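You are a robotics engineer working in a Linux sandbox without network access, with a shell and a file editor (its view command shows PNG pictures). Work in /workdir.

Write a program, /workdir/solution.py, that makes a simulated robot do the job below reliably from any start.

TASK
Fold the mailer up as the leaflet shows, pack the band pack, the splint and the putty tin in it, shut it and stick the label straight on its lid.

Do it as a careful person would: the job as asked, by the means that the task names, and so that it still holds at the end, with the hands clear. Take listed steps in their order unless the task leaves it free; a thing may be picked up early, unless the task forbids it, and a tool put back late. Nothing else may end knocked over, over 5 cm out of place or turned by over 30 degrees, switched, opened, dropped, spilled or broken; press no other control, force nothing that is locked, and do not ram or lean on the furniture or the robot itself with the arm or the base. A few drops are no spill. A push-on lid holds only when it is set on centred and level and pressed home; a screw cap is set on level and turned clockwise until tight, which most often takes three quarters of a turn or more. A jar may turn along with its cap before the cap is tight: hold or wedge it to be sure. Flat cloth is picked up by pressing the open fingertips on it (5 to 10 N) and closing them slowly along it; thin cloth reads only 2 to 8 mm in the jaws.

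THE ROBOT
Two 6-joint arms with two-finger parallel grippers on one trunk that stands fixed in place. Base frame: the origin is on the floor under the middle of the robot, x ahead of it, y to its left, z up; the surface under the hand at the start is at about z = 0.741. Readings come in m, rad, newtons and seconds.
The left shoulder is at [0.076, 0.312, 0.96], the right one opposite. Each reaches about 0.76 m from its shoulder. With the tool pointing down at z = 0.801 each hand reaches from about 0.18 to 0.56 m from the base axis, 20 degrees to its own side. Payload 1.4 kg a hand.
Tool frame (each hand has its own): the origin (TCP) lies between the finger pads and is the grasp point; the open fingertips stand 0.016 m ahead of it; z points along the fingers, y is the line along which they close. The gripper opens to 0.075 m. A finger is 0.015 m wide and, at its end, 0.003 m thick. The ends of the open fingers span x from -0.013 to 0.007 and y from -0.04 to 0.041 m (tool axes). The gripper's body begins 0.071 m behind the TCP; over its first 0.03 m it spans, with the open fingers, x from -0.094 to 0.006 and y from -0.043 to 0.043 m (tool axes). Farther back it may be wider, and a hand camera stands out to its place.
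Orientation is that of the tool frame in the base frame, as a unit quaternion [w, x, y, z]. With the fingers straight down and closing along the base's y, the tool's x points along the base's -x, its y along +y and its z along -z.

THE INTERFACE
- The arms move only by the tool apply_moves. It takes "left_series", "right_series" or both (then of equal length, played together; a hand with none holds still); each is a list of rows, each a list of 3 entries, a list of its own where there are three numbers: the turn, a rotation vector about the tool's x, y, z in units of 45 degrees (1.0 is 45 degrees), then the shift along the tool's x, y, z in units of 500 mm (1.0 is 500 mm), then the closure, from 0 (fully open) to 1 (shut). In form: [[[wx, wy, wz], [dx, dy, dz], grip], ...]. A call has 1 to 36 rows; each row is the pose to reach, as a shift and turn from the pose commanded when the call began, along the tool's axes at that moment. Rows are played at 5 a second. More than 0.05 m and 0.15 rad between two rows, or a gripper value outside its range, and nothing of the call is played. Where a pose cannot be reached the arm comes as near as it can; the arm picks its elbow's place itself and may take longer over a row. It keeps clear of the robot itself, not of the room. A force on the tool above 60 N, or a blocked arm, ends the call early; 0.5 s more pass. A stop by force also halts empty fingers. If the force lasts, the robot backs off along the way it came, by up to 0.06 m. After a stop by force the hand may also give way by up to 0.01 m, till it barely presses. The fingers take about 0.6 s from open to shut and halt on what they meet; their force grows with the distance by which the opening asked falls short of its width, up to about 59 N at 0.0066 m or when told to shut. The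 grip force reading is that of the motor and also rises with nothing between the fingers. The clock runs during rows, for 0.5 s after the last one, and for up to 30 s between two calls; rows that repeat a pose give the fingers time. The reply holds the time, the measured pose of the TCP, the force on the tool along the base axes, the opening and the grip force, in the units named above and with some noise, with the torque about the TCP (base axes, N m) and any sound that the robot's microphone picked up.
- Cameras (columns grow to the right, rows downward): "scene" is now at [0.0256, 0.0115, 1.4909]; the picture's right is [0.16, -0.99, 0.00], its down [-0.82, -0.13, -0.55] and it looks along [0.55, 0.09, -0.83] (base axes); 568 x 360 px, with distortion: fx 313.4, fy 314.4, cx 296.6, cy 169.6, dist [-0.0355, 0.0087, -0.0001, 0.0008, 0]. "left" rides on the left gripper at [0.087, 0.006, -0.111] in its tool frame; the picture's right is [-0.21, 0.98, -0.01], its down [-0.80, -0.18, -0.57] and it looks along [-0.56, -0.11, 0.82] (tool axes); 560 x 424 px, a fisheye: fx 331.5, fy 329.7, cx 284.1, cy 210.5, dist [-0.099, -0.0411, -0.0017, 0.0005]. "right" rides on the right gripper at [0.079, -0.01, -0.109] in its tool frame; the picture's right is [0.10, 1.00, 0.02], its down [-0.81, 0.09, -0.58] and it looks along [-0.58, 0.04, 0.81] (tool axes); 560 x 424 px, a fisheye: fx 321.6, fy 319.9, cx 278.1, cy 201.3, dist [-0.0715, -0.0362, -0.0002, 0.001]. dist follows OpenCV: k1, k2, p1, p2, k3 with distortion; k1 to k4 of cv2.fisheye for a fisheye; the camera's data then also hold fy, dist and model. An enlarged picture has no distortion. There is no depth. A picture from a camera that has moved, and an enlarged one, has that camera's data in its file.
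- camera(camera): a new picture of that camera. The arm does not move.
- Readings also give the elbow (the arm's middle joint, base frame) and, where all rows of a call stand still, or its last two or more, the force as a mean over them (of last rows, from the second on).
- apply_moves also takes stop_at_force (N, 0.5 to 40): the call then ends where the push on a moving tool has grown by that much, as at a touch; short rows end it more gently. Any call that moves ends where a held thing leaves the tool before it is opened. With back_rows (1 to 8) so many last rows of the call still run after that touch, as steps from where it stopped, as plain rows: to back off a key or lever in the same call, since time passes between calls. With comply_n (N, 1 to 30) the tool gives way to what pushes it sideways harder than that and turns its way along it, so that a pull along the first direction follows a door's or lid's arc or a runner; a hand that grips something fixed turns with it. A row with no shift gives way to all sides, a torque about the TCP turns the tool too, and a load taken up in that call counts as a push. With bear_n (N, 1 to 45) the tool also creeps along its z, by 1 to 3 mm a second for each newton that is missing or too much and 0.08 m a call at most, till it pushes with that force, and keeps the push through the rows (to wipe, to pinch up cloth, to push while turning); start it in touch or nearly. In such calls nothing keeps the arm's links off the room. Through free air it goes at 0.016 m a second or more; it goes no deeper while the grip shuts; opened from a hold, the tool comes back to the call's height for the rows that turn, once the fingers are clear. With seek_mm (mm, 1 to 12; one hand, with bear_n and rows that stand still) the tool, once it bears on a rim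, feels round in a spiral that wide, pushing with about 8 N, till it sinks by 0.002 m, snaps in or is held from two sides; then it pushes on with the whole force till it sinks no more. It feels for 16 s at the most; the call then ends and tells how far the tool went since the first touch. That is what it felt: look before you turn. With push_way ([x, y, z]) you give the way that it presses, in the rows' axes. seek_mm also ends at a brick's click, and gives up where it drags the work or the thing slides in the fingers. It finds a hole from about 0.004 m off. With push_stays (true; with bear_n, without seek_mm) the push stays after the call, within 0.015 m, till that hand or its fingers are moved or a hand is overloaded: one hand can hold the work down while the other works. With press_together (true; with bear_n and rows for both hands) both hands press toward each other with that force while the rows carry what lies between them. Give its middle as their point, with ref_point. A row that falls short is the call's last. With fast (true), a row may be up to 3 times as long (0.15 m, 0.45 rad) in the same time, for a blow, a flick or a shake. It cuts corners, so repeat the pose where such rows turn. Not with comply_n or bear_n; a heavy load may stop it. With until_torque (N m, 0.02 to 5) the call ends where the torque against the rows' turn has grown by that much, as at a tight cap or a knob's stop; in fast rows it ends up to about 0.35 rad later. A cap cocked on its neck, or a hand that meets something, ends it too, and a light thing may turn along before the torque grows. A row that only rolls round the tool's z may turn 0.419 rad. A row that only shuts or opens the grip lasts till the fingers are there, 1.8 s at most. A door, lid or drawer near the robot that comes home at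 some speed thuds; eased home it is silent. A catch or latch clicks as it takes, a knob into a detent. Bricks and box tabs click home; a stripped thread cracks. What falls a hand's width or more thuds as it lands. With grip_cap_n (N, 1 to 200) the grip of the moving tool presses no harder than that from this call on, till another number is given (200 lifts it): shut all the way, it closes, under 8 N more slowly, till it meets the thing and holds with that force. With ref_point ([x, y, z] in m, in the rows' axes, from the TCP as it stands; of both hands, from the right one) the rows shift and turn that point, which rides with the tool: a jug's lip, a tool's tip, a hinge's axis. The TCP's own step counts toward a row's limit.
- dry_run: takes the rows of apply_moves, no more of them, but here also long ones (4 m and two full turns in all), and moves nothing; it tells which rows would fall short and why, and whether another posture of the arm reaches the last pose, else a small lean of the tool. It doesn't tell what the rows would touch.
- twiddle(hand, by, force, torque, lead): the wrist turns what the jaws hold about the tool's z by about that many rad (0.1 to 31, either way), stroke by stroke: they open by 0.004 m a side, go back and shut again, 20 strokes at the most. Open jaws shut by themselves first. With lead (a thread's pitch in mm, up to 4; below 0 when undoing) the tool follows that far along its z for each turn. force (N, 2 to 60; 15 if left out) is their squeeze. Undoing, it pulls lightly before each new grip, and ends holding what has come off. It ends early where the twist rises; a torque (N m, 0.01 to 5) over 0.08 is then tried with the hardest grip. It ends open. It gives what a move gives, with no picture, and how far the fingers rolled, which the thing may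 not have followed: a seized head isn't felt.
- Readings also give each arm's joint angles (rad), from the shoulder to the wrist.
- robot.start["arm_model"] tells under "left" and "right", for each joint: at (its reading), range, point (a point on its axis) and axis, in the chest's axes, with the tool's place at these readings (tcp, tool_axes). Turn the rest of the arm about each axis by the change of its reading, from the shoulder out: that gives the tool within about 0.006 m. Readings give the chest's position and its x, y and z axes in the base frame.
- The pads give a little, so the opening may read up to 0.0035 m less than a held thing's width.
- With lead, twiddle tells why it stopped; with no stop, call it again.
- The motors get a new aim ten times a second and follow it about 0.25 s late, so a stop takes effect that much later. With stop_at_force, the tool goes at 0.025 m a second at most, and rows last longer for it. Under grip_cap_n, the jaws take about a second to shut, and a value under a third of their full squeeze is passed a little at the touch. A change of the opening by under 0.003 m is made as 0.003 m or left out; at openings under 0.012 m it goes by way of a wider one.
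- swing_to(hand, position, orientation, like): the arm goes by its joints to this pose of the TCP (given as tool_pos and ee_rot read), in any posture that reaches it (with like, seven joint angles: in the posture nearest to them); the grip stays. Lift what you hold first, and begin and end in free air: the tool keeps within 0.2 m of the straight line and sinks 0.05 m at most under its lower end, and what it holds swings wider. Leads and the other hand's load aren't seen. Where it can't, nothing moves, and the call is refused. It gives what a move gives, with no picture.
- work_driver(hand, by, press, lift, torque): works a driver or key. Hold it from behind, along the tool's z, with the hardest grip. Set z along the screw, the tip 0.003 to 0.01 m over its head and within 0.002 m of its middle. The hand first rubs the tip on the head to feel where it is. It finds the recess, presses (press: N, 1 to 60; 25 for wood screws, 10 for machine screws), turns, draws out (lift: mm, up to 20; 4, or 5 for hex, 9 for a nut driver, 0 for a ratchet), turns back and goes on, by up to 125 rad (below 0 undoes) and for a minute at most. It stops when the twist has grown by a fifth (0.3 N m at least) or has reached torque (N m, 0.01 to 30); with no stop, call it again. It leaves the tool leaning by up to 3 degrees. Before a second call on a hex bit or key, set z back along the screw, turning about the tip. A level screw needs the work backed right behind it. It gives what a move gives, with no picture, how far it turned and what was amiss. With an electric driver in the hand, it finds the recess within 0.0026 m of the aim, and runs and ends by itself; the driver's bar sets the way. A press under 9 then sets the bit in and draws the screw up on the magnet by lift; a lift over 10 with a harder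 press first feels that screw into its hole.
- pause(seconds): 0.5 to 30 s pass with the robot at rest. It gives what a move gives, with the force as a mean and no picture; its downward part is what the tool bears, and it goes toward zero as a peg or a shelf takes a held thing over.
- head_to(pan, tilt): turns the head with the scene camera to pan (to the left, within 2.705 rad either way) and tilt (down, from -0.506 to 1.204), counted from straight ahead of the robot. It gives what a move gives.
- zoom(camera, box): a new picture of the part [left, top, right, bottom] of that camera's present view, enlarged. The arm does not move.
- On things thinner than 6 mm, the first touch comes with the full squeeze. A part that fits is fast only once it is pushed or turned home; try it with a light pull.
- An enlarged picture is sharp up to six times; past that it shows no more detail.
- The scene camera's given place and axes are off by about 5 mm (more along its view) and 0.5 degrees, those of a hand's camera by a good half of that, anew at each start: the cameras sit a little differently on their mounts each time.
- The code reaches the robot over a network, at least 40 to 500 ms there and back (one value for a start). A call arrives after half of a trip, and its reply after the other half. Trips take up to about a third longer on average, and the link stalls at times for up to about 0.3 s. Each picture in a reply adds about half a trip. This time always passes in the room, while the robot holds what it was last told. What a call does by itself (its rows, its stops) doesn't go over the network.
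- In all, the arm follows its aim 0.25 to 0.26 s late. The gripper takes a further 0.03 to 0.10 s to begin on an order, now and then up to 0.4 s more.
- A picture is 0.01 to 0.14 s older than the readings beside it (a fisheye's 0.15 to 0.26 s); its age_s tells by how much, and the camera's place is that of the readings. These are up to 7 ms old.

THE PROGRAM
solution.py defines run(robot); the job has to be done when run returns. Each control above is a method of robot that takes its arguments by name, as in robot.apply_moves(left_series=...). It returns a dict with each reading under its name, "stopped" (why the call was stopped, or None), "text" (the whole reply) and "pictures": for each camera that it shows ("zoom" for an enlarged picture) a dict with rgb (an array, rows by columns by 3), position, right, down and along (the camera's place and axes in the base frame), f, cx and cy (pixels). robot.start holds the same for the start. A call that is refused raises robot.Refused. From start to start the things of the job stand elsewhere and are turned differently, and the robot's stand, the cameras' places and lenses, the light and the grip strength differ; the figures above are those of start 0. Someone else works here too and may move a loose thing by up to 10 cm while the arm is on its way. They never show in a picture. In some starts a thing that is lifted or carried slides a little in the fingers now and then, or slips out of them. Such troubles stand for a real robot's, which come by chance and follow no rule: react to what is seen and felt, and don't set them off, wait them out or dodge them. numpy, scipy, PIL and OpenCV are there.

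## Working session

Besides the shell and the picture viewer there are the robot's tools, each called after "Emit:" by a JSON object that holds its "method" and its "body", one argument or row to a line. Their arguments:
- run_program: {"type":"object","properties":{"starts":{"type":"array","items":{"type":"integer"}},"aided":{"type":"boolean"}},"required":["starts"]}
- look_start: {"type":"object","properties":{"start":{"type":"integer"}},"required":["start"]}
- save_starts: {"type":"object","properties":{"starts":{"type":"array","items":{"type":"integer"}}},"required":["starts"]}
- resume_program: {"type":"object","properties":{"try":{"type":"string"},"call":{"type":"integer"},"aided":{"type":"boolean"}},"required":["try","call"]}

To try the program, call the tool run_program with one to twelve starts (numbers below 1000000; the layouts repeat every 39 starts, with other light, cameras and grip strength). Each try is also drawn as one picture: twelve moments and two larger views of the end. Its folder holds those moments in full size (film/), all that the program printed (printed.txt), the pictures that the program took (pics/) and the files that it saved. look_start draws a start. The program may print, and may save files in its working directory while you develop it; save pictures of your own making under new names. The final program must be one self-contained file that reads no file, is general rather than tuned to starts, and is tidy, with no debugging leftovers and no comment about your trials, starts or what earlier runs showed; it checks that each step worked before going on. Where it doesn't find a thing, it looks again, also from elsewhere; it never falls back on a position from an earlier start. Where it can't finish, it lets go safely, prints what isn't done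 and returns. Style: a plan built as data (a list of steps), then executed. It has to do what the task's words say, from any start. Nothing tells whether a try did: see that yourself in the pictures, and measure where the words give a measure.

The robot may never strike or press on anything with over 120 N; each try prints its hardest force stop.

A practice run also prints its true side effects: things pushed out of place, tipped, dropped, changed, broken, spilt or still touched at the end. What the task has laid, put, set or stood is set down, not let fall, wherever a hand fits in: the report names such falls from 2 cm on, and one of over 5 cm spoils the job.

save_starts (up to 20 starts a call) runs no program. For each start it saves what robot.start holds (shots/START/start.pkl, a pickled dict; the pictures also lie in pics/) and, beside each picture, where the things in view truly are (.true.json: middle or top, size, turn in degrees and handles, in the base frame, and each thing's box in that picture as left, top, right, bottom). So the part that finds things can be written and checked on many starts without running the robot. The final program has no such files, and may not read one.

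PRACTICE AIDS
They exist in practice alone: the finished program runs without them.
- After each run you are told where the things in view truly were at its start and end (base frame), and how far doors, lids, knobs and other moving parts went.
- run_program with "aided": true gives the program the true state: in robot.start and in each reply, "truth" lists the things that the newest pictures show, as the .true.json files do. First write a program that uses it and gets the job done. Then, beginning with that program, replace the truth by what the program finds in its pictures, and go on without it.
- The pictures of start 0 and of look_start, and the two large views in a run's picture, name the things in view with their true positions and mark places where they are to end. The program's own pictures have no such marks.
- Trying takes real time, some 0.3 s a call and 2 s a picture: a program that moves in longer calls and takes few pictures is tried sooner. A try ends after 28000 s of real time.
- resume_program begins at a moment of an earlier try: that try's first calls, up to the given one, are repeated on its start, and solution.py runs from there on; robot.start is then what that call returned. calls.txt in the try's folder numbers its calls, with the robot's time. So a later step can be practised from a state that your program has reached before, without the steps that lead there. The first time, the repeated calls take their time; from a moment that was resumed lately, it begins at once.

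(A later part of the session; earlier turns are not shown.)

View /workdir/tmp/m.jpg

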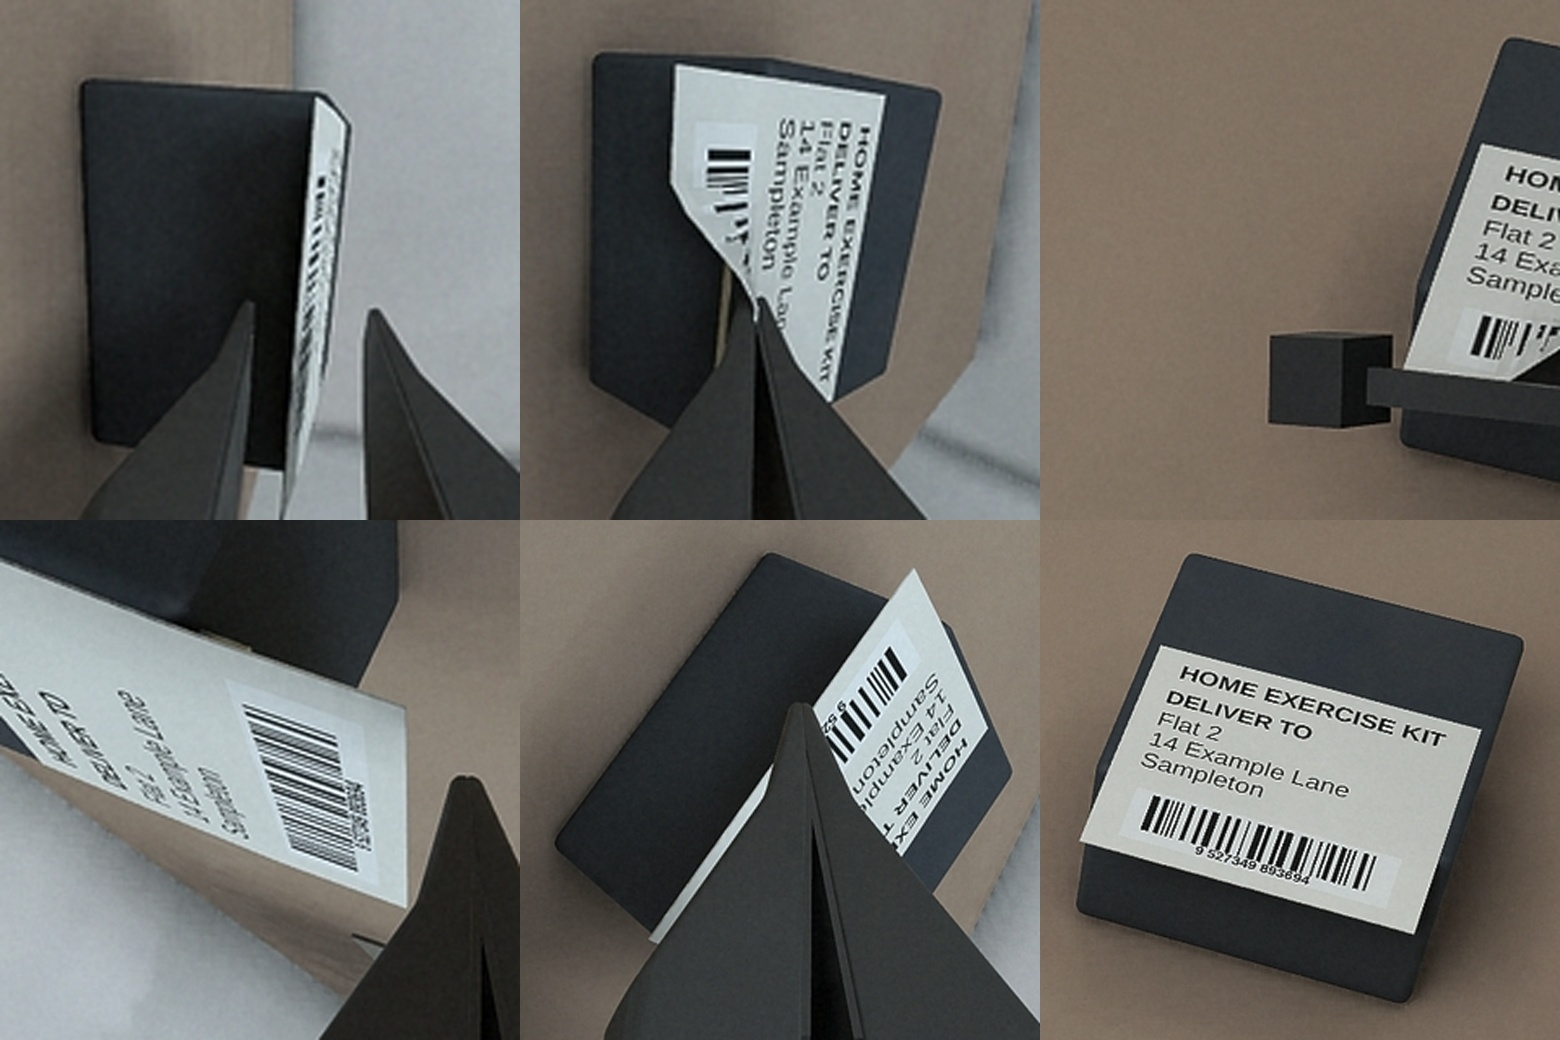

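```bash
cd /workdir && cat > exp/e43.py <<'E'
def lab(tag):
    t=TRUTH['label'];f=TRUTH.get('label feeder',{});log('      label',tag,t['centre'],t['yaw'],t['tilt'],t['foot_top_z'],'feeder',f.get('centre'),f.get('tilt'))
def lstop(frame,p,slope,opening=0,back=0,skews=(-15,0,15),speed=.03):
    turns = np.array([rot(-EX * slope * DEG) @ axes(z, s * np.cross(EZ, z)) for s in (1,-1) for z in rot(np.outer(skews, EZ) * DEG) @ EY])
    poses = frame @ pose(turns, np.array(p) * MM - turns @ TIP) @ pose(None, -back * MM * EZ)
    return Stop(poses, np.tile((np.array(skews) / 30) ** 2, 2), closure=closure_for(opening), without=("feeder",),speed=speed, grasps=1e3 * np.arange(len(turns)))
def shut_bench(robot):
    TRUTH['mailer']=dict(centre=[.411,.040,.736],yaw=-90,tilt=0,foot_top_z=[.734,.737])
    return stored_bench(robot,TRAY+'Lw=102 Rw=101 tuck=98 lid=90')
tstr=lambda r:''
E
cp exp/e43.py exp/lab.py; cat >> exp/e43.py <<'E'
@guarded
def run(robot):
    b=shut_bench(robot)
    t=TRUTH['label'];L=level(*t['centre'],t['yaw']*DEG);F=inverse(b.mailer)@L;p=F[:3,3]/MM
    way=[lstop(F,(0,-36,0),10,30,45),lstop(F,(0,-36,0),10,30),lstop(F,(0,-36,0),10)]
    way+=[lstop(F,(0,-36+f,u),s) for f,u,s in ((6,10,20),(16,16,30),(26,20,38),(36,26,40),(48,34,40),(60,42,40),(72,52,40),(84,62,40),(90,80,40),(70,100,40))]
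    st=b.plan('right',way)
    st=b.begin(st);b.play(st[:1]);b.home_in('right',st.poses[0])
    b.rig.grip('right',1)
    for k in range(2,len(st.stops)):
        b.play(st[k:k+1]);peek(b,'right',b.tip('right'),110);lab(k)
E
export M="dict(centre=[.41,.04,.736],yaw=-90)"; sh f.sh e43
```

```text
   plan z+1+9-2 x+9-1+0; z+1+9-2 x+9-1+0; z+0+8-4 x+9-1-1; z+0+7-6 x+9-1-1; z+0+7-6 x+9-1-1; z+0+7-6 x+9-1-1; z+0+7-6 x+9-1-1;
 cpu 0.0970919132232666
```

Emit:
{"method": "resume_program", "body": {
  "try": "093_start12",
  "call": 344,
  "aided": true
}}

```text
start 12: the program ran to its end; ended at 977 s after 30 calls; force stops 0; side effects: kit label is still touched; picture: runs/097_start12/film.png
truly, at the start (base frame, m): mailer middle [0.45, 0.119, 0.736], turned -84.0 degrees; band pack middle [0.473, -0.23, 0.743], turned -16.0 degrees; mailer inside top [0.454, 0.119, 0.737], turned -84.0 degrees; splint middle [0.573, 0.466, 0.744], turned 74.0 degrees; putty tin middle [0.482, 0.424, 0.743], turned 27.0 degrees; label middle [0.66, -0.149, 0.809], turned -109.0 degrees; mailer right front ear middle [0.372, -0.017, 0.736], turned to -0.0 degrees (shut 90.0, open 0.0); mailer right wall top middle [0.468, -0.05, 0.736], turned to 0.0 degrees (shut 90.0, open 0.0); mailer right inner wall middle [0.472, -0.084, 0.736], turned to 0.0 degrees (shut 90.0, open 0.0); mailer right outer wall middle [0.464, -0.015, 0.736], turned to 0.0 degrees (shut 90.0, open 0.0); mailer front wall middle [0.358, 0.109, 0.736], turned to 0.0 degrees (shut 90.0, open 0.0); mailer right back ear middle [0.555, 0.002, 0.736], turned to 0.0 degrees (shut 90.0, open 0.0); mailer back wall middle [0.543, 0.129, 0.736], turned to -0.0 degrees (shut 90.0, open 0.0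); mailer left front ear middle [0.346, 0.236, 0.736], turned to -0.0 degrees (shut 90.0, open 0.0); mailer left inner wall middle [0.429, 0.322, 0.736], turned to 0.0 degrees (shut 90.0, open 0.0); mailer right lid wing middle [0.647, 0.024, 0.736], turned to 0.0 degrees (shut 90.0, open 0.0)
truly, at the end (base frame, m): band pack middle [0.473, -0.23, 0.743], turned -16.0 degrees; splint middle [0.573, 0.466, 0.744], turned 74.0 degrees; putty tin middle [0.482, 0.424, 0.743], turned 27.0 degrees; label middle [0.675, -0.159, 0.821], turned -104.0 degrees; label feeder middle [0.711, -0.168, 0.772], turned -104.0 degrees; mailer right wall top middle [0.411, -0.06, 0.799], turned to 78.7 degrees (shut 90.0, open 0.0); mailer right outer wall middle [0.411, -0.063, 0.767], turned to 89.7 degrees (shut 90.0, open 0.0); mailer right inner wall middle [0.411, -0.056, 0.769], turned to 100.5 degrees (shut 90.0, open 0.0); mailer back wall middle [0.472, 0.04, 0.767], turned to 91.2 degrees (shut 90.0, open 0.0); mailer lid middle [0.411, 0.04, 0.797], turned to 89.9 degrees (shut 90.0, open 0.0); mailer tuck flap middle [0.357, 0.04, 0.769], turned to 98.5 degrees (shut 90.0, open 0.0); mailer front wall middle [0.349, 0.04, 0.767], turned to 89.4 degrees (shut 90.0, open 0.0); mailer left wall top middle [0.411, 0.14, 0.799], turned to 80.7 degrees (shut 90.0, open 0.0); mailer left inner wall middle [0.411, 0.136, 0.769], turned to 98.6 degrees (shut 90.0, open 0.0); mailer left outer wall middle [0.411, 0.143, 0.767], turned to 89.6 degrees (shut 90.0, open 0.0)
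truly, parts that move: mailer right front ear turns from 90 (shut) to 0 (open) degrees: -0 at the start, -0 to -0 on the way, -0 at the end; mailer right wall top turns from 90 (shut) to 0 (open) degrees: 0 at the start, 0 to 78.7 on the way, 78.7 at the end; mailer right inner wall turns from 90 (shut) to 0 (open) degrees: 0 at the start, 0 to 100.5 on the way, 100.5 at the end; mailer right outer wall turns from 90 (shut) to 0 (open) degrees: 0 at the start, 0 to 89.7 on the way, 89.7 at the end; mailer front wall turns from 90 (shut) to 0 (open) degrees: 0 at the start, 0 to 89.4 on the way, 89.4 at the end; mailer right back ear turns from 90 (shut) to 0 (open) degrees: 0 at the start, 0 to 0 on the way, 0 at the end; mailer back wall turns from 90 (shut) to 0 (open) degrees: -0 at the start, -0 to 91.2 on the way, 91.2 at the end; mailer left front ear turns from 90 (shut) to 0 (open) degrees: -0 at the start, -0 to -0 on the way, -0 at the end
```

```bash
cd /workdir && N=30 W=190 sh l.sh 4 0.7 10
```

```text
   plan z+1+9-2 x-9+1+0; z+1+9-2 x-9+1+0; z+0+8-4 x-9+1+1; z+0+7-6 x-9+1+1; z+0+7-6 x-9+1+1; z+0+7-6 x-9+1+1; z+0+7-6 x-9+1+1;
[955s]   1/1 lag[1 4 5]: r tip[176 211 70] F[1 -3 2] o30  
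[960s]   1/1 lag[2 4 1]: r tip[178 217 84] F[0 -0 -2] o0  
      label 2 [0.661, -0.149, 0.814] -109.0 0 [0.808, 0.82] feeder [0.695, -0.161, 0.772] 0
[962s]   1/1 lag[4 11 3]: r tip[178 219 88] F[-0 -7 1] o0  
      label 3 [0.66, -0.149, 0.817] -109.0 0 [0.808, 0.826] feeder [0.695, -0.161, 0.772] 0
[964s]   1/1 lag[6 17 5]: r tip[180 222 90] F[1 -17 9] o0  
      label 4 [0.66, -0.149, 0.819] -109.0 0 [0.808, 0.83] feeder [0.695, -0.161, 0.772] 0
[966s]   1/1 lag[8 25 10]: r tip[181 224 91] F[3 -20 11] o0  
      label 5 [0.66, -0.149, 0.82] -109.0 0 [0.808, 0.832] feeder [0.695, -0.161, 0.772] 0
[967s]   1/1 lag[11 35 17]: r tip[182 226 92] F[-0 -17 10] o0  
      label 6 [0.661, -0.149, 0.821] -109.0 0 [0.808, 0.834] feeder [0.696, -0.161, 0.772] 0
[969s]   1/1 lag[14 44 24]: r tip[182 228 93] F[3 -22 11] o1  
      label 7 [0.661, -0.149, 0.822] -109.0 0 [0.808, 0.835] feeder [0.696, -0.161, 0.772] 0
[971s]   1/1 lag[18 54 33]: r tip[183 229 94] F[3 -26 11] o1  
      label 8 [0.661, -0.15, 0.822] -109.0 0 [0.808, 0.836] feeder [0.696, -0.161, 0.772] 0
[972s]   1/1 lag[22 62 44]: r tip[183 232 92] F[0 -18 7] o1  
      label 9 [0.661, -0.15, 0.822] -109.0 0 [0.808, 0.837] feeder [0.696, -0.162, 0.772] 0
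[974s]   1/1 lag[13 57 60]: r tip[194 243 95] F[1 -8 -5] o0  
      label 10 [0.674, -0.159, 0.822] -103.0 0 [0.808, 0.836] feeder [0.71, -0.167, 0.772] 0
[976s]   1/1 lag[7 39 80]: r tip[193 242 95] F[-2 6 -10] o0  
      label 11 [0.675, -0.159, 0.821] -104.0 0 [0.808, 0.834] feeder [0.711, -0.168, 0.772] 0
```

View /workdir/tmp/m.jpg

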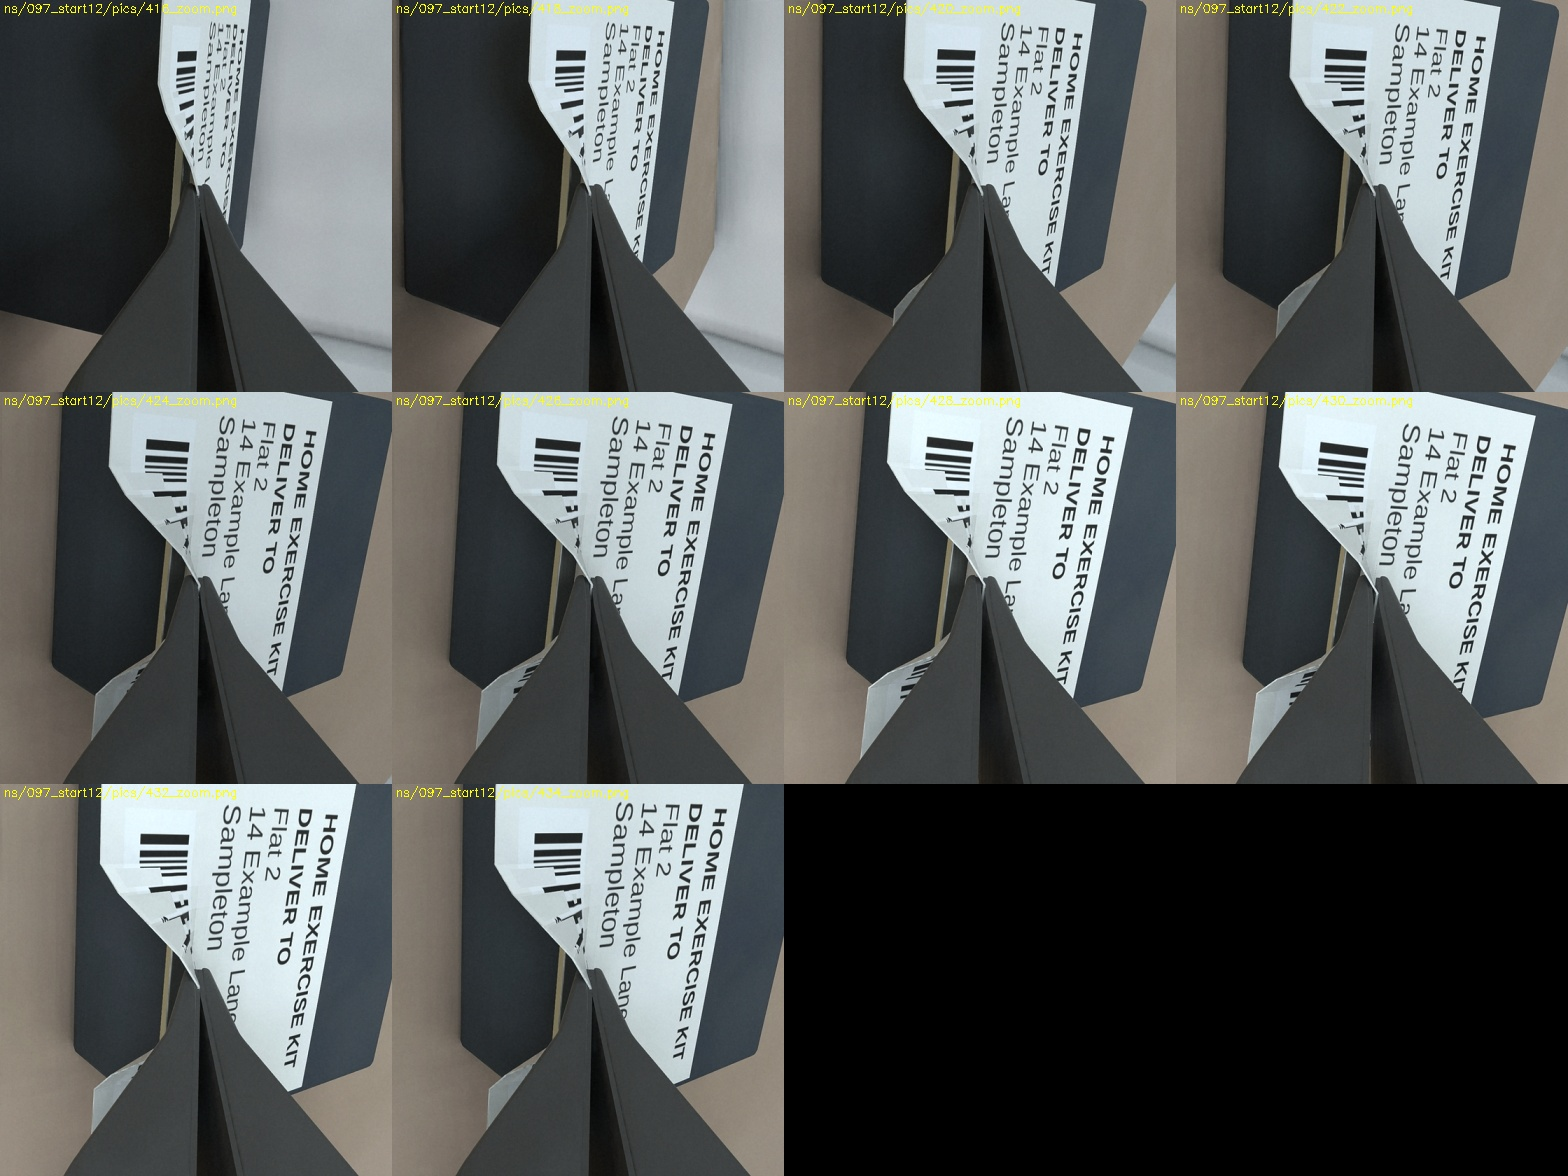

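```bash
cd /workdir && cp exp/lab.py exp/e44.py; cat >> exp/e44.py <<'E'
@guarded
def run(robot):
    b=stored_bench(robot,st=None);h='right';b.step_back()
    x=0 if abs(b.mailer[1,3]-.119)<.01 else 42
    t=TRUTH['label'];L=level(*t['centre'],t['yaw']*DEG);F=inverse(b.mailer)@L
    way=[lstop(F,(x,-34,0),4,30,45),lstop(F,(x,-34,0),4,30),lstop(F,(x,-34,0),4)]
    st=b.begin(b.plan(h,way));b.play(st[:1]);b.home_in(h,st.poses[0]);b.rig.grip(h,1)
    T0=b.arms[h].aim;tip=apply(T0,TIP);R=L[:3,:3]
    def go(tag,shift=(0,0,0),turn=(0,0,0)):
        b.rig.move({h:[pose(None,R@shift*MM)@about(tip,R@turn*DEG)@T0]},.04);peek(b,h,b.tip(h),150)
        log(tag,'tip',apply(inverse(L)@b.arms[h].at,TIP)/MM,'F',R.T@b.arms[h].force,'M',R.T@b.rig.reply[h+'_moment']*100);lab('')
        if TRUTH['label']['foot_top_z'][0]>t['foot_top_z'][0]+.004: raise Trouble('free')
    go('up',(0,0,25));go('up',(0,0,45));go('roll+',(0,0,25),(0,25,0));go('roll-',(0,0,25),(0,-25,0))
    go('yaw',(0,0,20),(0,0,8));go('yaw',(0,0,20),(0,0,-8));go('down',(0,-4,-40));go('up',(0,0,30));go('pull',(0,-15,0));go('up',(0,-5,60))
E
sh f.sh e44 12;sh f.sh e44 25
```

```text
   plan z+2+9-1 x+9-2+0; z+2+9-1 x+9-2+0;
 cpu 0.11395692825317383
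   plan z-4+8-1 x+8+4+0; z-4+8-1 x+8+4+0;
 cpu 0.06977057456970215
```

Emit:
{"method": "run_program", "body": {
  "starts": [12,25],
  "aided": true
}}

```text
start 12: the program ran to its end; ended at 37 s after 25 calls; force stops 0; side effects: kit label is still touched; picture: runs/098_start12/film.png
truly, at the start (base frame, m): mailer middle [0.45, 0.119, 0.736], turned -84.0 degrees; band pack middle [0.473, -0.23, 0.743], turned -16.0 degrees; mailer inside top [0.454, 0.119, 0.737], turned -84.0 degrees; splint middle [0.573, 0.466, 0.744], turned 74.0 degrees; putty tin middle [0.482, 0.424, 0.743], turned 27.0 degrees; label middle [0.66, -0.149, 0.809], turned -109.0 degrees; mailer right front ear middle [0.372, -0.017, 0.736], turned to -0.0 degrees (shut 90.0, open 0.0); mailer right wall top middle [0.468, -0.05, 0.736], turned to 0.0 degrees (shut 90.0, open 0.0); mailer right inner wall middle [0.472, -0.084, 0.736], turned to 0.0 degrees (shut 90.0, open 0.0); mailer right outer wall middle [0.464, -0.015, 0.736], turned to 0.0 degrees (shut 90.0, open 0.0); mailer front wall middle [0.358, 0.109, 0.736], turned to 0.0 degrees (shut 90.0, open 0.0); mailer right back ear middle [0.555, 0.002, 0.736], turned to 0.0 degrees (shut 90.0, open 0.0); mailer back wall middle [0.543, 0.129, 0.736], turned to -0.0 degrees (shut 90.0, open 0.0); mailer left front ear middle [0.346, 0.236, 0.736], turned to -0.0 degrees (shut 90.0, open 0.0); mailer left inner wall middle [0.429, 0.322, 0.736], turned to 0.0 degrees (shut 90.0, open 0.0); mailer right lid wing middle [0.647, 0.024, 0.736], turned to 0.0 degrees (shut 90.0, open 0.0)
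truly, at the end (base frame, m): mailer middle [0.45, 0.119, 0.736], turned -84.0 degrees; band pack middle [0.473, -0.23, 0.743], turned -16.0 degrees; mailer inside top [0.454, 0.119, 0.737], turned -84.0 degrees; splint middle [0.573, 0.466, 0.744], turned 74.0 degrees; putty tin middle [0.482, 0.424, 0.743], turned 27.0 degrees; label middle [0.654, -0.152, 0.812], turned -106.0 degrees; label feeder middle [0.69, -0.162, 0.772], turned -106.0 degrees; mailer right inner wall middle [0.472, -0.084, 0.736], turned to 0.0 degrees (shut 90.0, open 0.0); mailer right back ear middle [0.555, 0.002, 0.736], turned to 0.0 degrees (shut 90.0, open 0.0); mailer right wall top middle [0.468, -0.05, 0.736], turned to 0.0 degrees (shut 90.0, open 0.0); mailer right lid wing middle [0.647, 0.024, 0.736], turned to 0.0 degrees (shut 90.0, open 0.0); mailer right outer wall middle [0.464, -0.015, 0.736], turned to 0.0 degrees (shut 90.0, open 0.0); mailer right front ear middle [0.372, -0.017, 0.736], turned to -0.0 degrees (shut 90.0, open 0.0); mailer back wall middle [0.543, 0.129, 0.736], turned to -0.0 degrees (shut 90.0, open 0.0); mailer lid middle [0.634, 0.138, 0.736], turned to -0.0 degrees (shut 90.0, open 0.0); mailer tuck flap middle [0.721, 0.148, 0.736], turned to -0.0 degrees (shut 90.0, open 0.0)
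truly, parts that move: mailer right front ear turns from 90 (shut) to 0 (open) degrees: -0 at the start, -0 to -0 on the way, -0 at the end; mailer right wall top turns from 90 (shut) to 0 (open) degrees: 0 at the start, 0 to 0 on the way, 0 at the end; mailer right inner wall turns from 90 (shut) to 0 (open) degrees: 0 at the start, 0 to 0 on the way, 0 at the end; mailer right outer wall turns from 90 (shut) to 0 (open) degrees: 0 at the start, 0 to 0 on the way, 0 at the end; mailer front wall turns from 90 (shut) to 0 (open) degrees: 0 at the start, 0 to 0 on the way, 0 at the end; mailer right back ear turns from 90 (shut) to 0 (open) degrees: 0 at the start, 0 to 0 on the way, 0 at the end; mailer back wall turns from 90 (shut) to 0 (open) degrees: -0 at the start, -0 to -0 on the way, -0 at the end; mailer left front ear turns from 90 (shut) to 0 (open) degrees: -0 at the start, -0 to -0 on the way, -0 at the end

start 25: the program ran to its end; ended at 32 s after 25 calls; force stops 0; side effects: kit label is still touched; picture: runs/098_start25/film.png
truly, at the start (base frame, m): mailer middle [0.447, 0.078, 0.742], turned -120.0 degrees; band pack middle [0.415, 0.291, 0.749], turned 13.0 degrees; mailer inside top [0.451, 0.076, 0.743], turned -120.0 degrees; splint middle [0.636, 0.293, 0.748], turned -41.0 degrees; putty tin middle [0.621, -0.255, 0.749], turned 63.0 degrees; label middle [0.739, -0.16, 0.815], turned -96.0 degrees; mailer left front ear middle [0.43, 0.234, 0.742], turned to -0.0 degrees (shut 90.0, open 0.0); mailer right inner wall middle [0.347, -0.099, 0.742], turned to 0.0 degrees (shut 90.0, open 0.0); mailer right wall top middle [0.364, -0.07, 0.742], turned to 0.0 degrees (shut 90.0, open 0.0)
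truly, at the end (base frame, m): mailer middle [0.447, 0.078, 0.742], turned -120.0 degrees; band pack middle [0.415, 0.291, 0.749], turned 13.0 degrees; mailer inside top [0.451, 0.076, 0.743], turned -120.0 degrees; splint middle [0.636, 0.293, 0.748], turned -41.0 degrees; putty tin middle [0.621, -0.255, 0.749], turned 63.0 degrees; label middle [0.731, -0.167, 0.854], turned -100.0 degrees; label feeder middle [0.776, -0.164, 0.778], turned -96.0 degrees; mailer tuck flap middle [0.684, -0.056, 0.742], turned to -0.0 degrees (shut 90.0, open 0.0); mailer right lid wing middle [0.552, -0.114, 0.742], turned to 0.0 degrees (shut 90.0, open 0.0); mailer lid middle [0.608, -0.013, 0.742], turned to -0.0 degrees (shut 90.0, open 0.0); mailer right back ear middle [0.464, -0.078, 0.742], turned to 0.0 degrees (shut 90.0, open 0.0); mailer back wall middle [0.528, 0.032, 0.742], turned to -0.0 degrees (shut 90.0, open 0.0); mailer left lid wing middle [0.666, 0.087, 0.742], turned to 0.0 degrees (shut 90.0, open 0.0); mailer right outer wall middle [0.381, -0.039, 0.742], turned to 0.0 degrees (shut 90.0, open 0.0); mailer right wall top middle [0.364, -0.07, 0.742], turned to 0.0 degrees (shut 90.0, open 0.0); mailer left front ear middle [0.43, 0.234, 0.742], turned to -0.0 degrees (shut 90.0, open 0.0)
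truly, parts that move: mailer left front ear turns from 90 (shut) to 0 (open) degrees: -0 at the start, -0 to -0 on the way, -0 at the end; mailer right inner wall turns from 90 (shut) to 0 (open) degrees: 0 at the start, 0 to 0 on the way, 0 at the end; mailer right wall top turns from 90 (shut) to 0 (open) degrees: 0 at the start, 0 to 0 on the way, 0 at the end; mailer front wall turns from 90 (shut) to 0 (open) degrees: 0 at the start, 0 to 0 on the way, 0 at the end; mailer left inner wall turns from 90 (shut) to 0 (open) degrees: 0 at the start, 0 to 0 on the way, 0 at the end; mailer left wall top turns from 90 (shut) to 0 (open) degrees: 0 at the start, 0 to 0 on the way, 0 at the end; mailer left outer wall turns from 90 (shut) to 0 (open) degrees: 0 at the start, 0 to 0 on the way, 0 at the end; mailer right lid wing turns from 90 (shut) to 0 (open) degrees: 0 at the start, 0 to 0 on the way, 0 at the end
```

```bash
cd /workdir && for d in $(ls -d runs/* | tail -2); do cat $d/log.txt | paste - - | cut -c1-200; done; python3 tools/mont.py tmp/m.jpg 7 0.4 $(for d in $(ls -d runs/* | tail -2); do ls $d/pics/*zoom.png; done)
```

```text
   plan z+2+9-1 x+9-2+0; z+2+9-1 x+9-2+0;	[12s]   1/1 lag[0 -0 1]: r tip[274 150 74] F[-0 -1 2] o30  
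up tip [-0 -35 5] F [-5 5 -7] M [-10 25 -62]	      label  [0.66, -0.15, 0.811] -109.0 0 [0.808, 0.814] feeder [0.695, -0.161, 0.772] 0
up tip [-0 -36 8] F [-4 4 -10] M [-16 46 -49]	      label  [0.659, -0.15, 0.812] -108.0 0 [0.808, 0.815] feeder [0.694, -0.162, 0.772] 0
roll+ tip [1 -36 3] F [-1 0 0] M [-2 -116 -7]	      label  [0.659, -0.15, 0.811] -108.0 0 [0.808, 0.813] feeder [0.694, -0.162, 0.772] 0
roll- tip [-2 -36 8] F [0 0 -3] M [-14 115 -20]	      label  [0.66, -0.147, 0.813] -108.0 2 [0.808, 0.818] feeder [0.694, -0.16, 0.774] 2
yaw tip [1 -36 4] F [-2 2 -1] M [-11 9 -30]	      label  [0.659, -0.15, 0.811] -108.0 0 [0.808, 0.814] feeder [0.694, -0.162, 0.772] 0
yaw tip [0 -38 3] F [4 -2 0] M [0 15 48]	      label  [0.659, -0.15, 0.811] -108.0 0 [0.808, 0.813] feeder [0.694, -0.162, 0.772] 0
down tip [2 -36 -3] F [2 -6 7] M [17 -41 -34]	      label  [0.659, -0.15, 0.809] -108.0 0 [0.808, 0.81] feeder [0.694, -0.162, 0.772] 0
up tip [1 -37 6] F [-5 6 -6] M [-14 24 -68]	      label  [0.658, -0.151, 0.811] -108.0 0 [0.808, 0.814] feeder [0.694, -0.162, 0.772] 0
pull tip [-0 -40 2] F [-2 9 0] M [-7 -9 -5]	      label  [0.658, -0.151, 0.81] -107.0 0 [0.808, 0.812] feeder [0.693, -0.162, 0.772] 0
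up tip [3 -41 10] F [-5 7 -12] M [-28 58 2]	      label  [0.654, -0.152, 0.812] -106.0 0 [0.808, 0.817] feeder [0.69, -0.162, 0.772] 0
   plan z-4+8-1 x+8+4+0; z-4+8-1 x+8+4+0;	[10s]   1/1 lag[0 -0 0]: r tip[112 358 74] F[4 -3 3] o30  
up tip [40 -34 6] F [-1 7 -4] M [-6 -7 -10]	      label  [0.739, -0.16, 0.818] -96.0 0 [0.814, 0.821] feeder [0.776, -0.164, 0.778] 0
up tip [40 -34 9] F [-4 12 -8] M [-7 -11 -31]	      label  [0.74, -0.16, 0.819] -96.0 2 [0.814, 0.824] feeder [0.776, -0.164, 0.778] 0
roll+ tip [42 -34 24] F [-1 2 -1] M [-6 -11 -2]	      label  [0.736, -0.159, 0.838] -95.0 17 [0.815, 0.861] feeder [0.776, -0.164, 0.778] 0
roll- tip [40 -34 27] F [1 -2 2] M [0 5 1]	      label  [0.741, -0.163, 0.832] -99.0 16 [0.815, 0.848] feeder [0.776, -0.164, 0.778] 0
yaw tip [42 -34 18] F [0 -0 1] M [-2 -1 -2]	      label  [0.734, -0.157, 0.825] -90.0 12 [0.815, 0.835] feeder [0.776, -0.164, 0.778] 0
yaw tip [42 -35 20] F [1 -2 1] M [1 5 3]	      label  [0.743, -0.168, 0.827] -105.0 13 [0.815, 0.838] feeder [0.776, -0.164, 0.778] 0
down tip [42 -36 -2] F [-0 -6 6] M [-10 -25 -31]	      label  [0.742, -0.165, 0.815] -104.0 0 [0.814, 0.816] feeder [0.776, -0.164, 0.778] 0
up tip [40 -35 7] F [-3 9 -6] M [-5 -7 -35]	      label  [0.742, -0.165, 0.82] -104.0 6 [0.815, 0.825] feeder [0.776, -0.164, 0.778] 0
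pull tip [42 -48 3] F [-1 -1 1] M [1 0 6]	      label  [0.73, -0.169, 0.817] -106.0 1 [0.814, 0.819] feeder [0.776, -0.164, 0.778] 0
up tip [42 -39 59] F [-1 2 -2] M [7 -1 1]	      label  [0.731, -0.167, 0.854] -100.0 28 [0.826, 0.882] feeder [0.776, -0.164, 0.778] 0
Trouble free ['run', 'go']	
```

View /workdir/tmp/m.jpg

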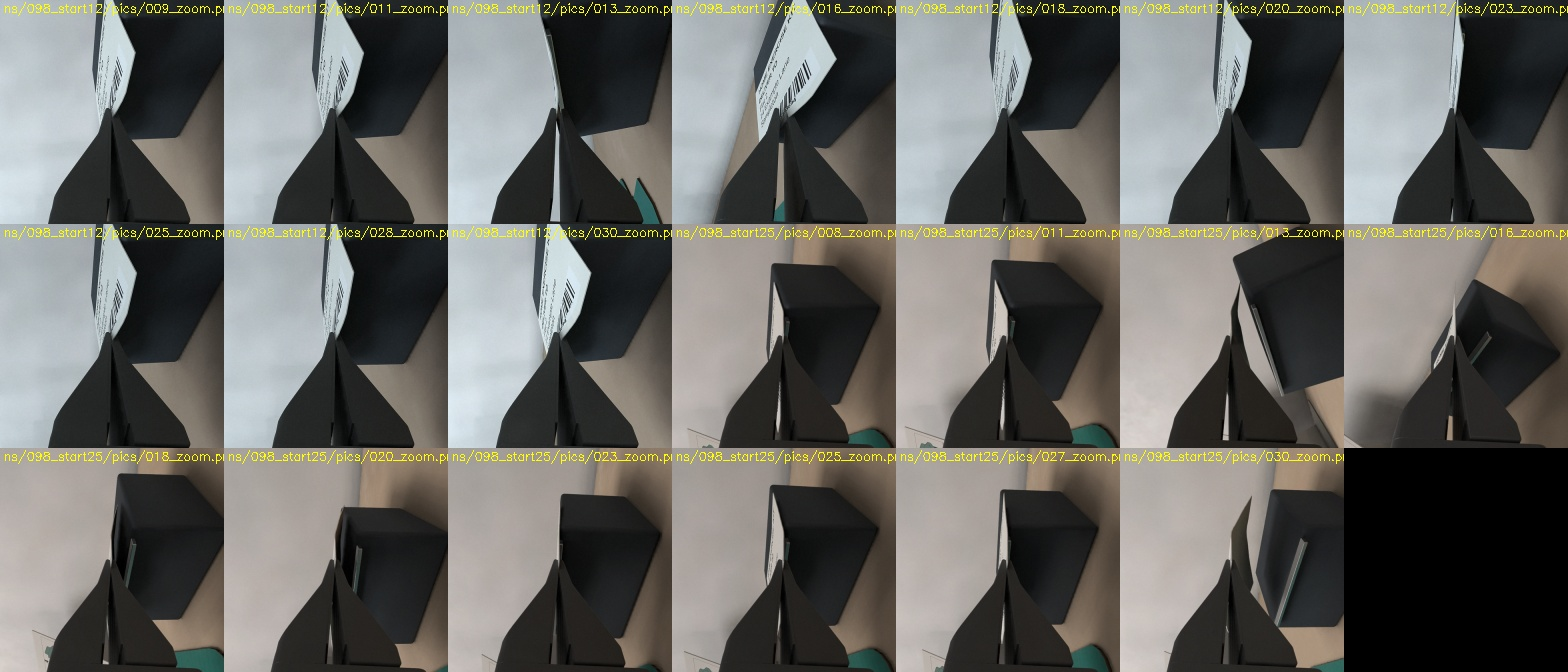

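```bash
cd /workdir && python3 - <<'E'
import json,math
out=[]
for st in range(39):
    T={}
    for c in ['scene','right','left']:
        for t in json.load(open(f'shots/{st}/pics/000_{c}.true.json'))['things']: T[t['name']]=t
    f=lambda n:('%d,%d,%d'%(T[n]['centre'][0]*100+.5,round(T[n]['centre'][1]*100),T[n]['yaw']) if n in T else '-')
    out.append(f"{st}: M{f('mailer')} L{f('label')} b{f('band pack')} s{f('splint')} t{f('putty tin').rsplit(',',1)[0]}")
print('\n'.join(out))
E
```

```text
0: M41,-1,-87 L78,-20,-46 b59,29,86 s51,37,-136 t50,-28
1: M41,-6,-66 L66,-36,-105 b32,-31,-82 s42,25,110 t54,32
2: M36,-2,-85 L63,-32,-93 b51,-39,120 s68,16,-128 t61,23
3: M41,-1,-125 L66,-28,-62 b35,24,-4 s48,-42,66 t63,16
4: M34,9,-80 L61,-11,-70 b46,-19,62 s52,32,17 t32,37
5: M34,6,-84 L51,-24,-58 b52,31,88 s28,35,-38 t34,-39
6: M42,2,-132 L62,-26,-116 b52,39,-135 s45,-30,82 t62,26
7: M34,7,-96 L45,-28,-86 b33,-31,-95 s50,36,85 t57,27
8: M28,1,-90 L52,-28,-72 b49,26,-98 s40,-26,45 t24,34
9: M33,14,-80 L66,-11,-53 b37,-26,-179 s54,41,23 t41,39
10: M43,-7,-78 L54,-34,-105 b35,-36,50 s54,19,112 t43,20
11: M41,-6,-108 L61,-36,-66 b54,24,-97 s33,23,97 t36,-39
12: M45,12,-84 L66,-15,-109 b47,-23,-16 s57,47,74 t48,42
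13: M45,6,35 L52,-19,-63 b61,-31,35 s23,35,-179 t53,38
14: M36,5,-103 L56,-25,-101 b44,-24,64 s56,26,156 t24,33
15: M32,1,-93 L55,-28,-55 b31,-44,134 s57,25,-26 t44,22
16: M39,-9,-90 L51,-32,-111 b49,20,34 s32,-38,49 t34,28
17: M42,-1,-99 L66,-26,-116 b51,-39,62 s33,25,40 t47,38
18: M30,12,-98 L44,-20,-61 b34,45,103 s23,-18,96 t26,42
19: M38,-1,-115 L54,-28,-121 b33,36,-116 s23,-33,60 t23,34
20: M31,8,-92 L48,-27,-96 b37,-41,-5 s45,28,-2 t53,35
21: M40,5,-112 L69,-26,-72 b50,-32,-150 s38,37,93 t60,26
22: M45,8,-108 L65,-16,-113 b50,-25,-118 s61,39,114 t52,39
23: M27,17,-92 L57,-9,-99 b32,-21,90 s44,47,89 t33,49
24: M34,7,-84 L68,-16,-52 b45,38,-3 s56,34,112 t54,-22
25: M45,8,-120 L74,-16,-96 b42,29,13 s64,29,-41 t62,-26
26: M38,2,-91 L57,-22,-111 b62,21,87 s47,44,-171 t39,-30
27: M42,2,11 L59,-22,-69 b52,32,27 s31,38,-74 t25,-19
28: M38,3,-97 L63,-19,-84 b61,39,-15 s45,43,-172 t46,-22
29: M40,-4,-109 L63,-29,-106 b40,27,23 s35,-44,157 t61,12
30: M33,4,-125 L57,-24,-78 b47,37,-76 s51,-37,121 t28,36
31: M48,2,124 L55,-29,-79 b45,-41,-6 s28,41,-159 t49,28
32: M41,14,-103 L63,-12,-67 b43,-17,-104 s35,39,132 t45,52
33: M43,4,-68 L55,-30,-54 b36,-24,-30 s68,32,-12 t50,37
34: M44,2,-97 L59,-28,-65 b63,27,-140 s42,38,-152 t47,-26
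35: M38,7,-114 L62,-30,-93 b65,24,97 s41,-24,-155 t58,19
36: M25,19,-87 L51,-18,-110 b29,49,-100 s45,41,-45 t34,-20
37: M32,-1,-89 L55,-22,-81 b47,33,160 s39,-32,-84 t55,19
38: M43,6,-93 L52,-18,-122 b50,33,-116 s40,41,78 t35,-23
```

```bash
cd /workdir && cat > src/label.py <<'E'


# ---------------------------------------------------------------- the label
# Its frame: origin in its middle, x along its long side, y from the edge that overhangs the feeder to the far one.

LABEL = np.array([110, 92])
LABEL_SEAT = pose(None, np.array([13, 0, 65]) * MM)


def corner_grasp(frame, point, slope, roll=0, opening=0, back=0, **more):
    """A stop with the fingers on both faces of the label's near right corner, which is at a point (mm) of a frame."""
    skews = np.arange(-45, 61, 15)
    turns = rot(EY * roll * DEG) @ rot(-EX * slope * DEG) @ np.array(
        [axes(z, s * np.cross(EZ, z)) for s in (1, -1) for z in rot(np.outer(skews, EZ) * DEG) @ EY])
    poses = frame @ pose(turns, np.array(point) * MM - turns @ TIP) @ pose(None, -back * MM * EZ)
    return Stop(poses, np.tile((skews / 30) ** 2, 2), closure=closure_for(opening), without=("feeder", "lid"),
                grasps=1e3 * np.arange(len(turns)), **more)


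def label_peeling(frame):
    """Stops that take the label's overhanging corner and peel it off the feeder."""
    return ([corner_grasp(frame, (42, -34, 0), 6, 0, *jaws) for jaws in ((30, 45), (30, 0), (0, 0))]
            + [corner_grasp(frame, *station, speed=0.03) for station in (
                ((41, -33, 10), 14), ((41, -32, 22), 20), ((40, -30, 36), 22), ((40, -29, 52), 22), ((40, -29, 68), 20, 15), ((40, -29, 90), 10, 20))])
E
cp exp/lab.py exp/e45.py; cat >> exp/e45.py <<'E'
@guarded
def run(robot):
    b=stored_bench(robot,st=None);h='right';b.step_back();b.things={}
    t=TRUTH['label'];L=level(*t['centre'],t['yaw']*DEG);F=inverse(b.mailer)@L;R=L[:3,:3]
    st=b.begin(b.plan(h,label_peeling(F)));b.play(st[:1]);b.home_in(h,st.poses[0]);b.rig.grip(h,1)
    for k in range(2,len(st.stops)):
        _play(b,st[k:k+1]);peek(b,h,b.tip(h),170)
        log(k,'tip',apply(inverse(L)@b.arms[h].at,TIP)/MM,'F',R.T@b.arms[h].force,'M',R.T@b.rig.reply[h+'_moment']*100);lab('')
E
sh f.sh e45 12;sh f.sh e45 25; sh f.sh e45 0
```

```text
   plan z+2+9-1 x+9-2+0; z+2+9-1 x+9-2+0; z+1+8-3 x+9-2-1; z+1+8-3 x+9-2-1; z+1+9-1 x+8-1-3;
 cpu 0.05510234832763672
   plan z-4+8-1 x+8+4+0; z-4+8-1 x+8+4+0; z-3+8-3 x+8+4+0; z-3+8-3 x+8+4+0; z-4+8-1 x+8+3-3;
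 cpu 0.05127573013305664
   plan z-4+8-1 x+8+4+0; z-4+8-1 x+8+4+0; z-4+8-3 x+8+4+1; z-4+8-3 x+8+4+1; z-4+8-2 x+8+4-3;
 cpu 0.06221127510070801
```

Emit:
{"method": "run_program", "body": {
  "starts": [12,0],
  "aided": true
}}

```text
start 12: the program ran to its end; ended at 26 s after 20 calls; force stops 0; side effects: kit label is still touched; picture: runs/099_start12/film.png
truly, at the start (base frame, m): mailer middle [0.45, 0.119, 0.736], turned -84.0 degrees; band pack middle [0.473, -0.23, 0.743], turned -16.0 degrees; mailer inside top [0.454, 0.119, 0.737], turned -84.0 degrees; splint middle [0.573, 0.466, 0.744], turned 74.0 degrees; putty tin middle [0.482, 0.424, 0.743], turned 27.0 degrees; label middle [0.66, -0.149, 0.809], turned -109.0 degrees; mailer right front ear middle [0.372, -0.017, 0.736], turned to -0.0 degrees (shut 90.0, open 0.0); mailer right wall top middle [0.468, -0.05, 0.736], turned to 0.0 degrees (shut 90.0, open 0.0); mailer right inner wall middle [0.472, -0.084, 0.736], turned to 0.0 degrees (shut 90.0, open 0.0); mailer right outer wall middle [0.464, -0.015, 0.736], turned to 0.0 degrees (shut 90.0, open 0.0); mailer front wall middle [0.358, 0.109, 0.736], turned to 0.0 degrees (shut 90.0, open 0.0); mailer right back ear middle [0.555, 0.002, 0.736], turned to 0.0 degrees (shut 90.0, open 0.0); mailer back wall middle [0.543, 0.129, 0.736], turned to -0.0 degrees (shut 90.0, open 0.0); mailer left front ear middle [0.346, 0.236, 0.736], turned to -0.0 degrees (shut 90.0, open 0.0); mailer left inner wall middle [0.429, 0.322, 0.736], turned to 0.0 degrees (shut 90.0, open 0.0); mailer right lid wing middle [0.647, 0.024, 0.736], turned to 0.0 degrees (shut 90.0, open 0.0)
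truly, at the end (base frame, m): mailer middle [0.45, 0.119, 0.736], turned -84.0 degrees; band pack middle [0.473, -0.23, 0.743], turned -16.0 degrees; mailer inside top [0.454, 0.119, 0.737], turned -84.0 degrees; splint middle [0.573, 0.466, 0.744], turned 74.0 degrees; putty tin middle [0.482, 0.424, 0.743], turned 27.0 degrees; label middle [0.658, -0.147, 0.89], turned -103.0 degrees; label feeder middle [0.692, -0.162, 0.772], turned -108.0 degrees; mailer right inner wall middle [0.472, -0.084, 0.736], turned to 0.0 degrees (shut 90.0, open 0.0); mailer right wall top middle [0.468, -0.05, 0.736], turned to 0.0 degrees (shut 90.0, open 0.0); mailer right back ear middle [0.555, 0.002, 0.736], turned to 0.0 degrees (shut 90.0, open 0.0); mailer right lid wing middle [0.647, 0.024, 0.736], turned to 0.0 degrees (shut 90.0, open 0.0); mailer right outer wall middle [0.464, -0.015, 0.736], turned to 0.0 degrees (shut 90.0, open 0.0); mailer right front ear middle [0.372, -0.017, 0.736], turned to -0.0 degrees (shut 90.0, open 0.0); mailer left inner wall middle [0.429, 0.322, 0.736], turned to 0.0 degrees (shut 90.0, open 0.0); mailer left front ear middle [0.346, 0.236, 0.736], turned to -0.0 degrees (shut 90.0, open 0.0); mailer left wall top middle [0.432, 0.288, 0.736], turned to 0.0 degrees (shut 90.0, open 0.0)
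truly, parts that move: mailer right front ear turns from 90 (shut) to 0 (open) degrees: -0 at the start, -0 to -0 on the way, -0 at the end; mailer right wall top turns from 90 (shut) to 0 (open) degrees: 0 at the start, 0 to 0 on the way, 0 at the end; mailer right inner wall turns from 90 (shut) to 0 (open) degrees: 0 at the start, 0 to 0 on the way, 0 at the end; mailer right outer wall turns from 90 (shut) to 0 (open) degrees: 0 at the start, 0 to 0 on the way, 0 at the end; mailer front wall turns from 90 (shut) to 0 (open) degrees: 0 at the start, 0 to 0 on the way, 0 at the end; mailer right back ear turns from 90 (shut) to 0 (open) degrees: 0 at the start, 0 to 0 on the way, 0 at the end; mailer back wall turns from 90 (shut) to 0 (open) degrees: -0 at the start, -0 to -0 on the way, -0 at the end; mailer left front ear turns from 90 (shut) to 0 (open) degrees: -0 at the start, -0 to -0 on the way, -0 at the end

start 0: the program ran to its end; ended at 22 s after 20 calls; force stops 0; side effects: kit label is still touched; picture: runs/099_start0/film.png
truly, at the start (base frame, m): mailer middle [0.407, -0.007, 0.742], turned -87.0 degrees; band pack middle [0.591, 0.289, 0.75], turned 86.0 degrees; mailer inside top [0.411, -0.006, 0.744], turned -87.0 degrees; splint middle [0.506, 0.372, 0.75], turned -136.0 degrees; putty tin middle [0.495, -0.28, 0.751], turned 84.0 degrees; label middle [0.784, -0.195, 0.816], turned -46.0 degrees; mailer right front ear middle [0.322, -0.139, 0.742], turned to -0.0 degrees (shut 90.0, open 0.0); mailer front wall middle [0.314, -0.011, 0.742], turned to 0.0 degrees (shut 90.0, open 0.0); mailer right outer wall middle [0.414, -0.141, 0.742], turned to 0.0 degrees (shut 90.0, open 0.0); mailer right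 wall top middle [0.416, -0.176, 0.742], turned to 0.0 degrees (shut 90.0, open 0.0); mailer right inner wall middle [0.418, -0.21, 0.742], turned to 0.0 degrees (shut 90.0, open 0.0); mailer right back ear middle [0.505, -0.129, 0.742], turned to 0.0 degrees (shut 90.0, open 0.0); mailer back wall middle [0.5, -0.002, 0.742], turned to -0.0 degrees (shut 90.0, open 0.0); mailer left front ear middle [0.309, 0.116, 0.742], turned to -0.0 degrees (shut 90.0, open 0.0); mailer left outer wall middle [0.4, 0.128, 0.742], turned to 0.0 degrees (shut 90.0, open 0.0); mailer right lid wing middle [0.598, -0.112, 0.742], turned to 0.0 degrees (shut 90.0, open 0.0)
truly, at the end (base frame, m): mailer middle [0.407, -0.007, 0.742], turned -87.0 degrees; band pack middle [0.591, 0.289, 0.75], turned 86.0 degrees; mailer inside top [0.411, -0.006, 0.744], turned -87.0 degrees; splint middle [0.506, 0.372, 0.75], turned -136.0 degrees; putty tin middle [0.495, -0.28, 0.751], turned 84.0 degrees; label middle [0.778, -0.211, 0.832], turned -53.0 degrees; label feeder middle [0.8, -0.177, 0.796], turned -53.0 degrees; mailer right lid wing middle [0.598, -0.112, 0.742], turned to 0.0 degrees (shut 90.0, open 0.0); mailer tuck flap middle [0.679, 0.008, 0.742], turned to -0.0 degrees (shut 90.0, open 0.0); mailer right back ear middle [0.505, -0.129, 0.742], turned to 0.0 degrees (shut 90.0, open 0.0); mailer lid middle [0.591, 0.003, 0.742], turned to -0.0 degrees (shut 90.0, open 0.0); mailer right inner wall middle [0.418, -0.21, 0.742], turned to 0.0 degrees (shut 90.0, open 0.0); mailer right wall top middle [0.416, -0.176, 0.742], turned to 0.0 degrees (shut 90.0, open 0.0); mailer left inner wall middle [0.396, 0.197, 0.742], turned to 0.0 degrees (shut 90.0, open 0.0); mailer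 right outer wall middle [0.414, -0.141, 0.742], turned to 0.0 degrees (shut 90.0, open 0.0); mailer back wall middle [0.5, -0.002, 0.742], turned to -0.0 degrees (shut 90.0, open 0.0)
truly, parts that move: mailer right front ear turns from 90 (shut) to 0 (open) degrees: -0 at the start, -0 to -0 on the way, -0 at the end; mailer front wall turns from 90 (shut) to 0 (open) degrees: 0 at the start, 0 to 0 on the way, 0 at the end; mailer right outer wall turns from 90 (shut) to 0 (open) degrees: 0 at the start, 0 to 0 on the way, 0 at the end; mailer right wall top turns from 90 (shut) to 0 (open) degrees: 0 at the start, 0 to 0 on the way, 0 at the end; mailer right inner wall turns from 90 (shut) to 0 (open) degrees: 0 at the start, 0 to 0 on the way, 0 at the end; mailer right back ear turns from 90 (shut) to 0 (open) degrees: 0 at the start, 0 to 0 on the way, 0 at the end; mailer back wall turns from 90 (shut) to 0 (open) degrees: -0 at the start, -0 to -0 on the way, -0 at the end; mailer left front ear turns from 90 (shut) to 0 (open) degrees: -0 at the start, -0 to -0 on the way, -0 at the end
```

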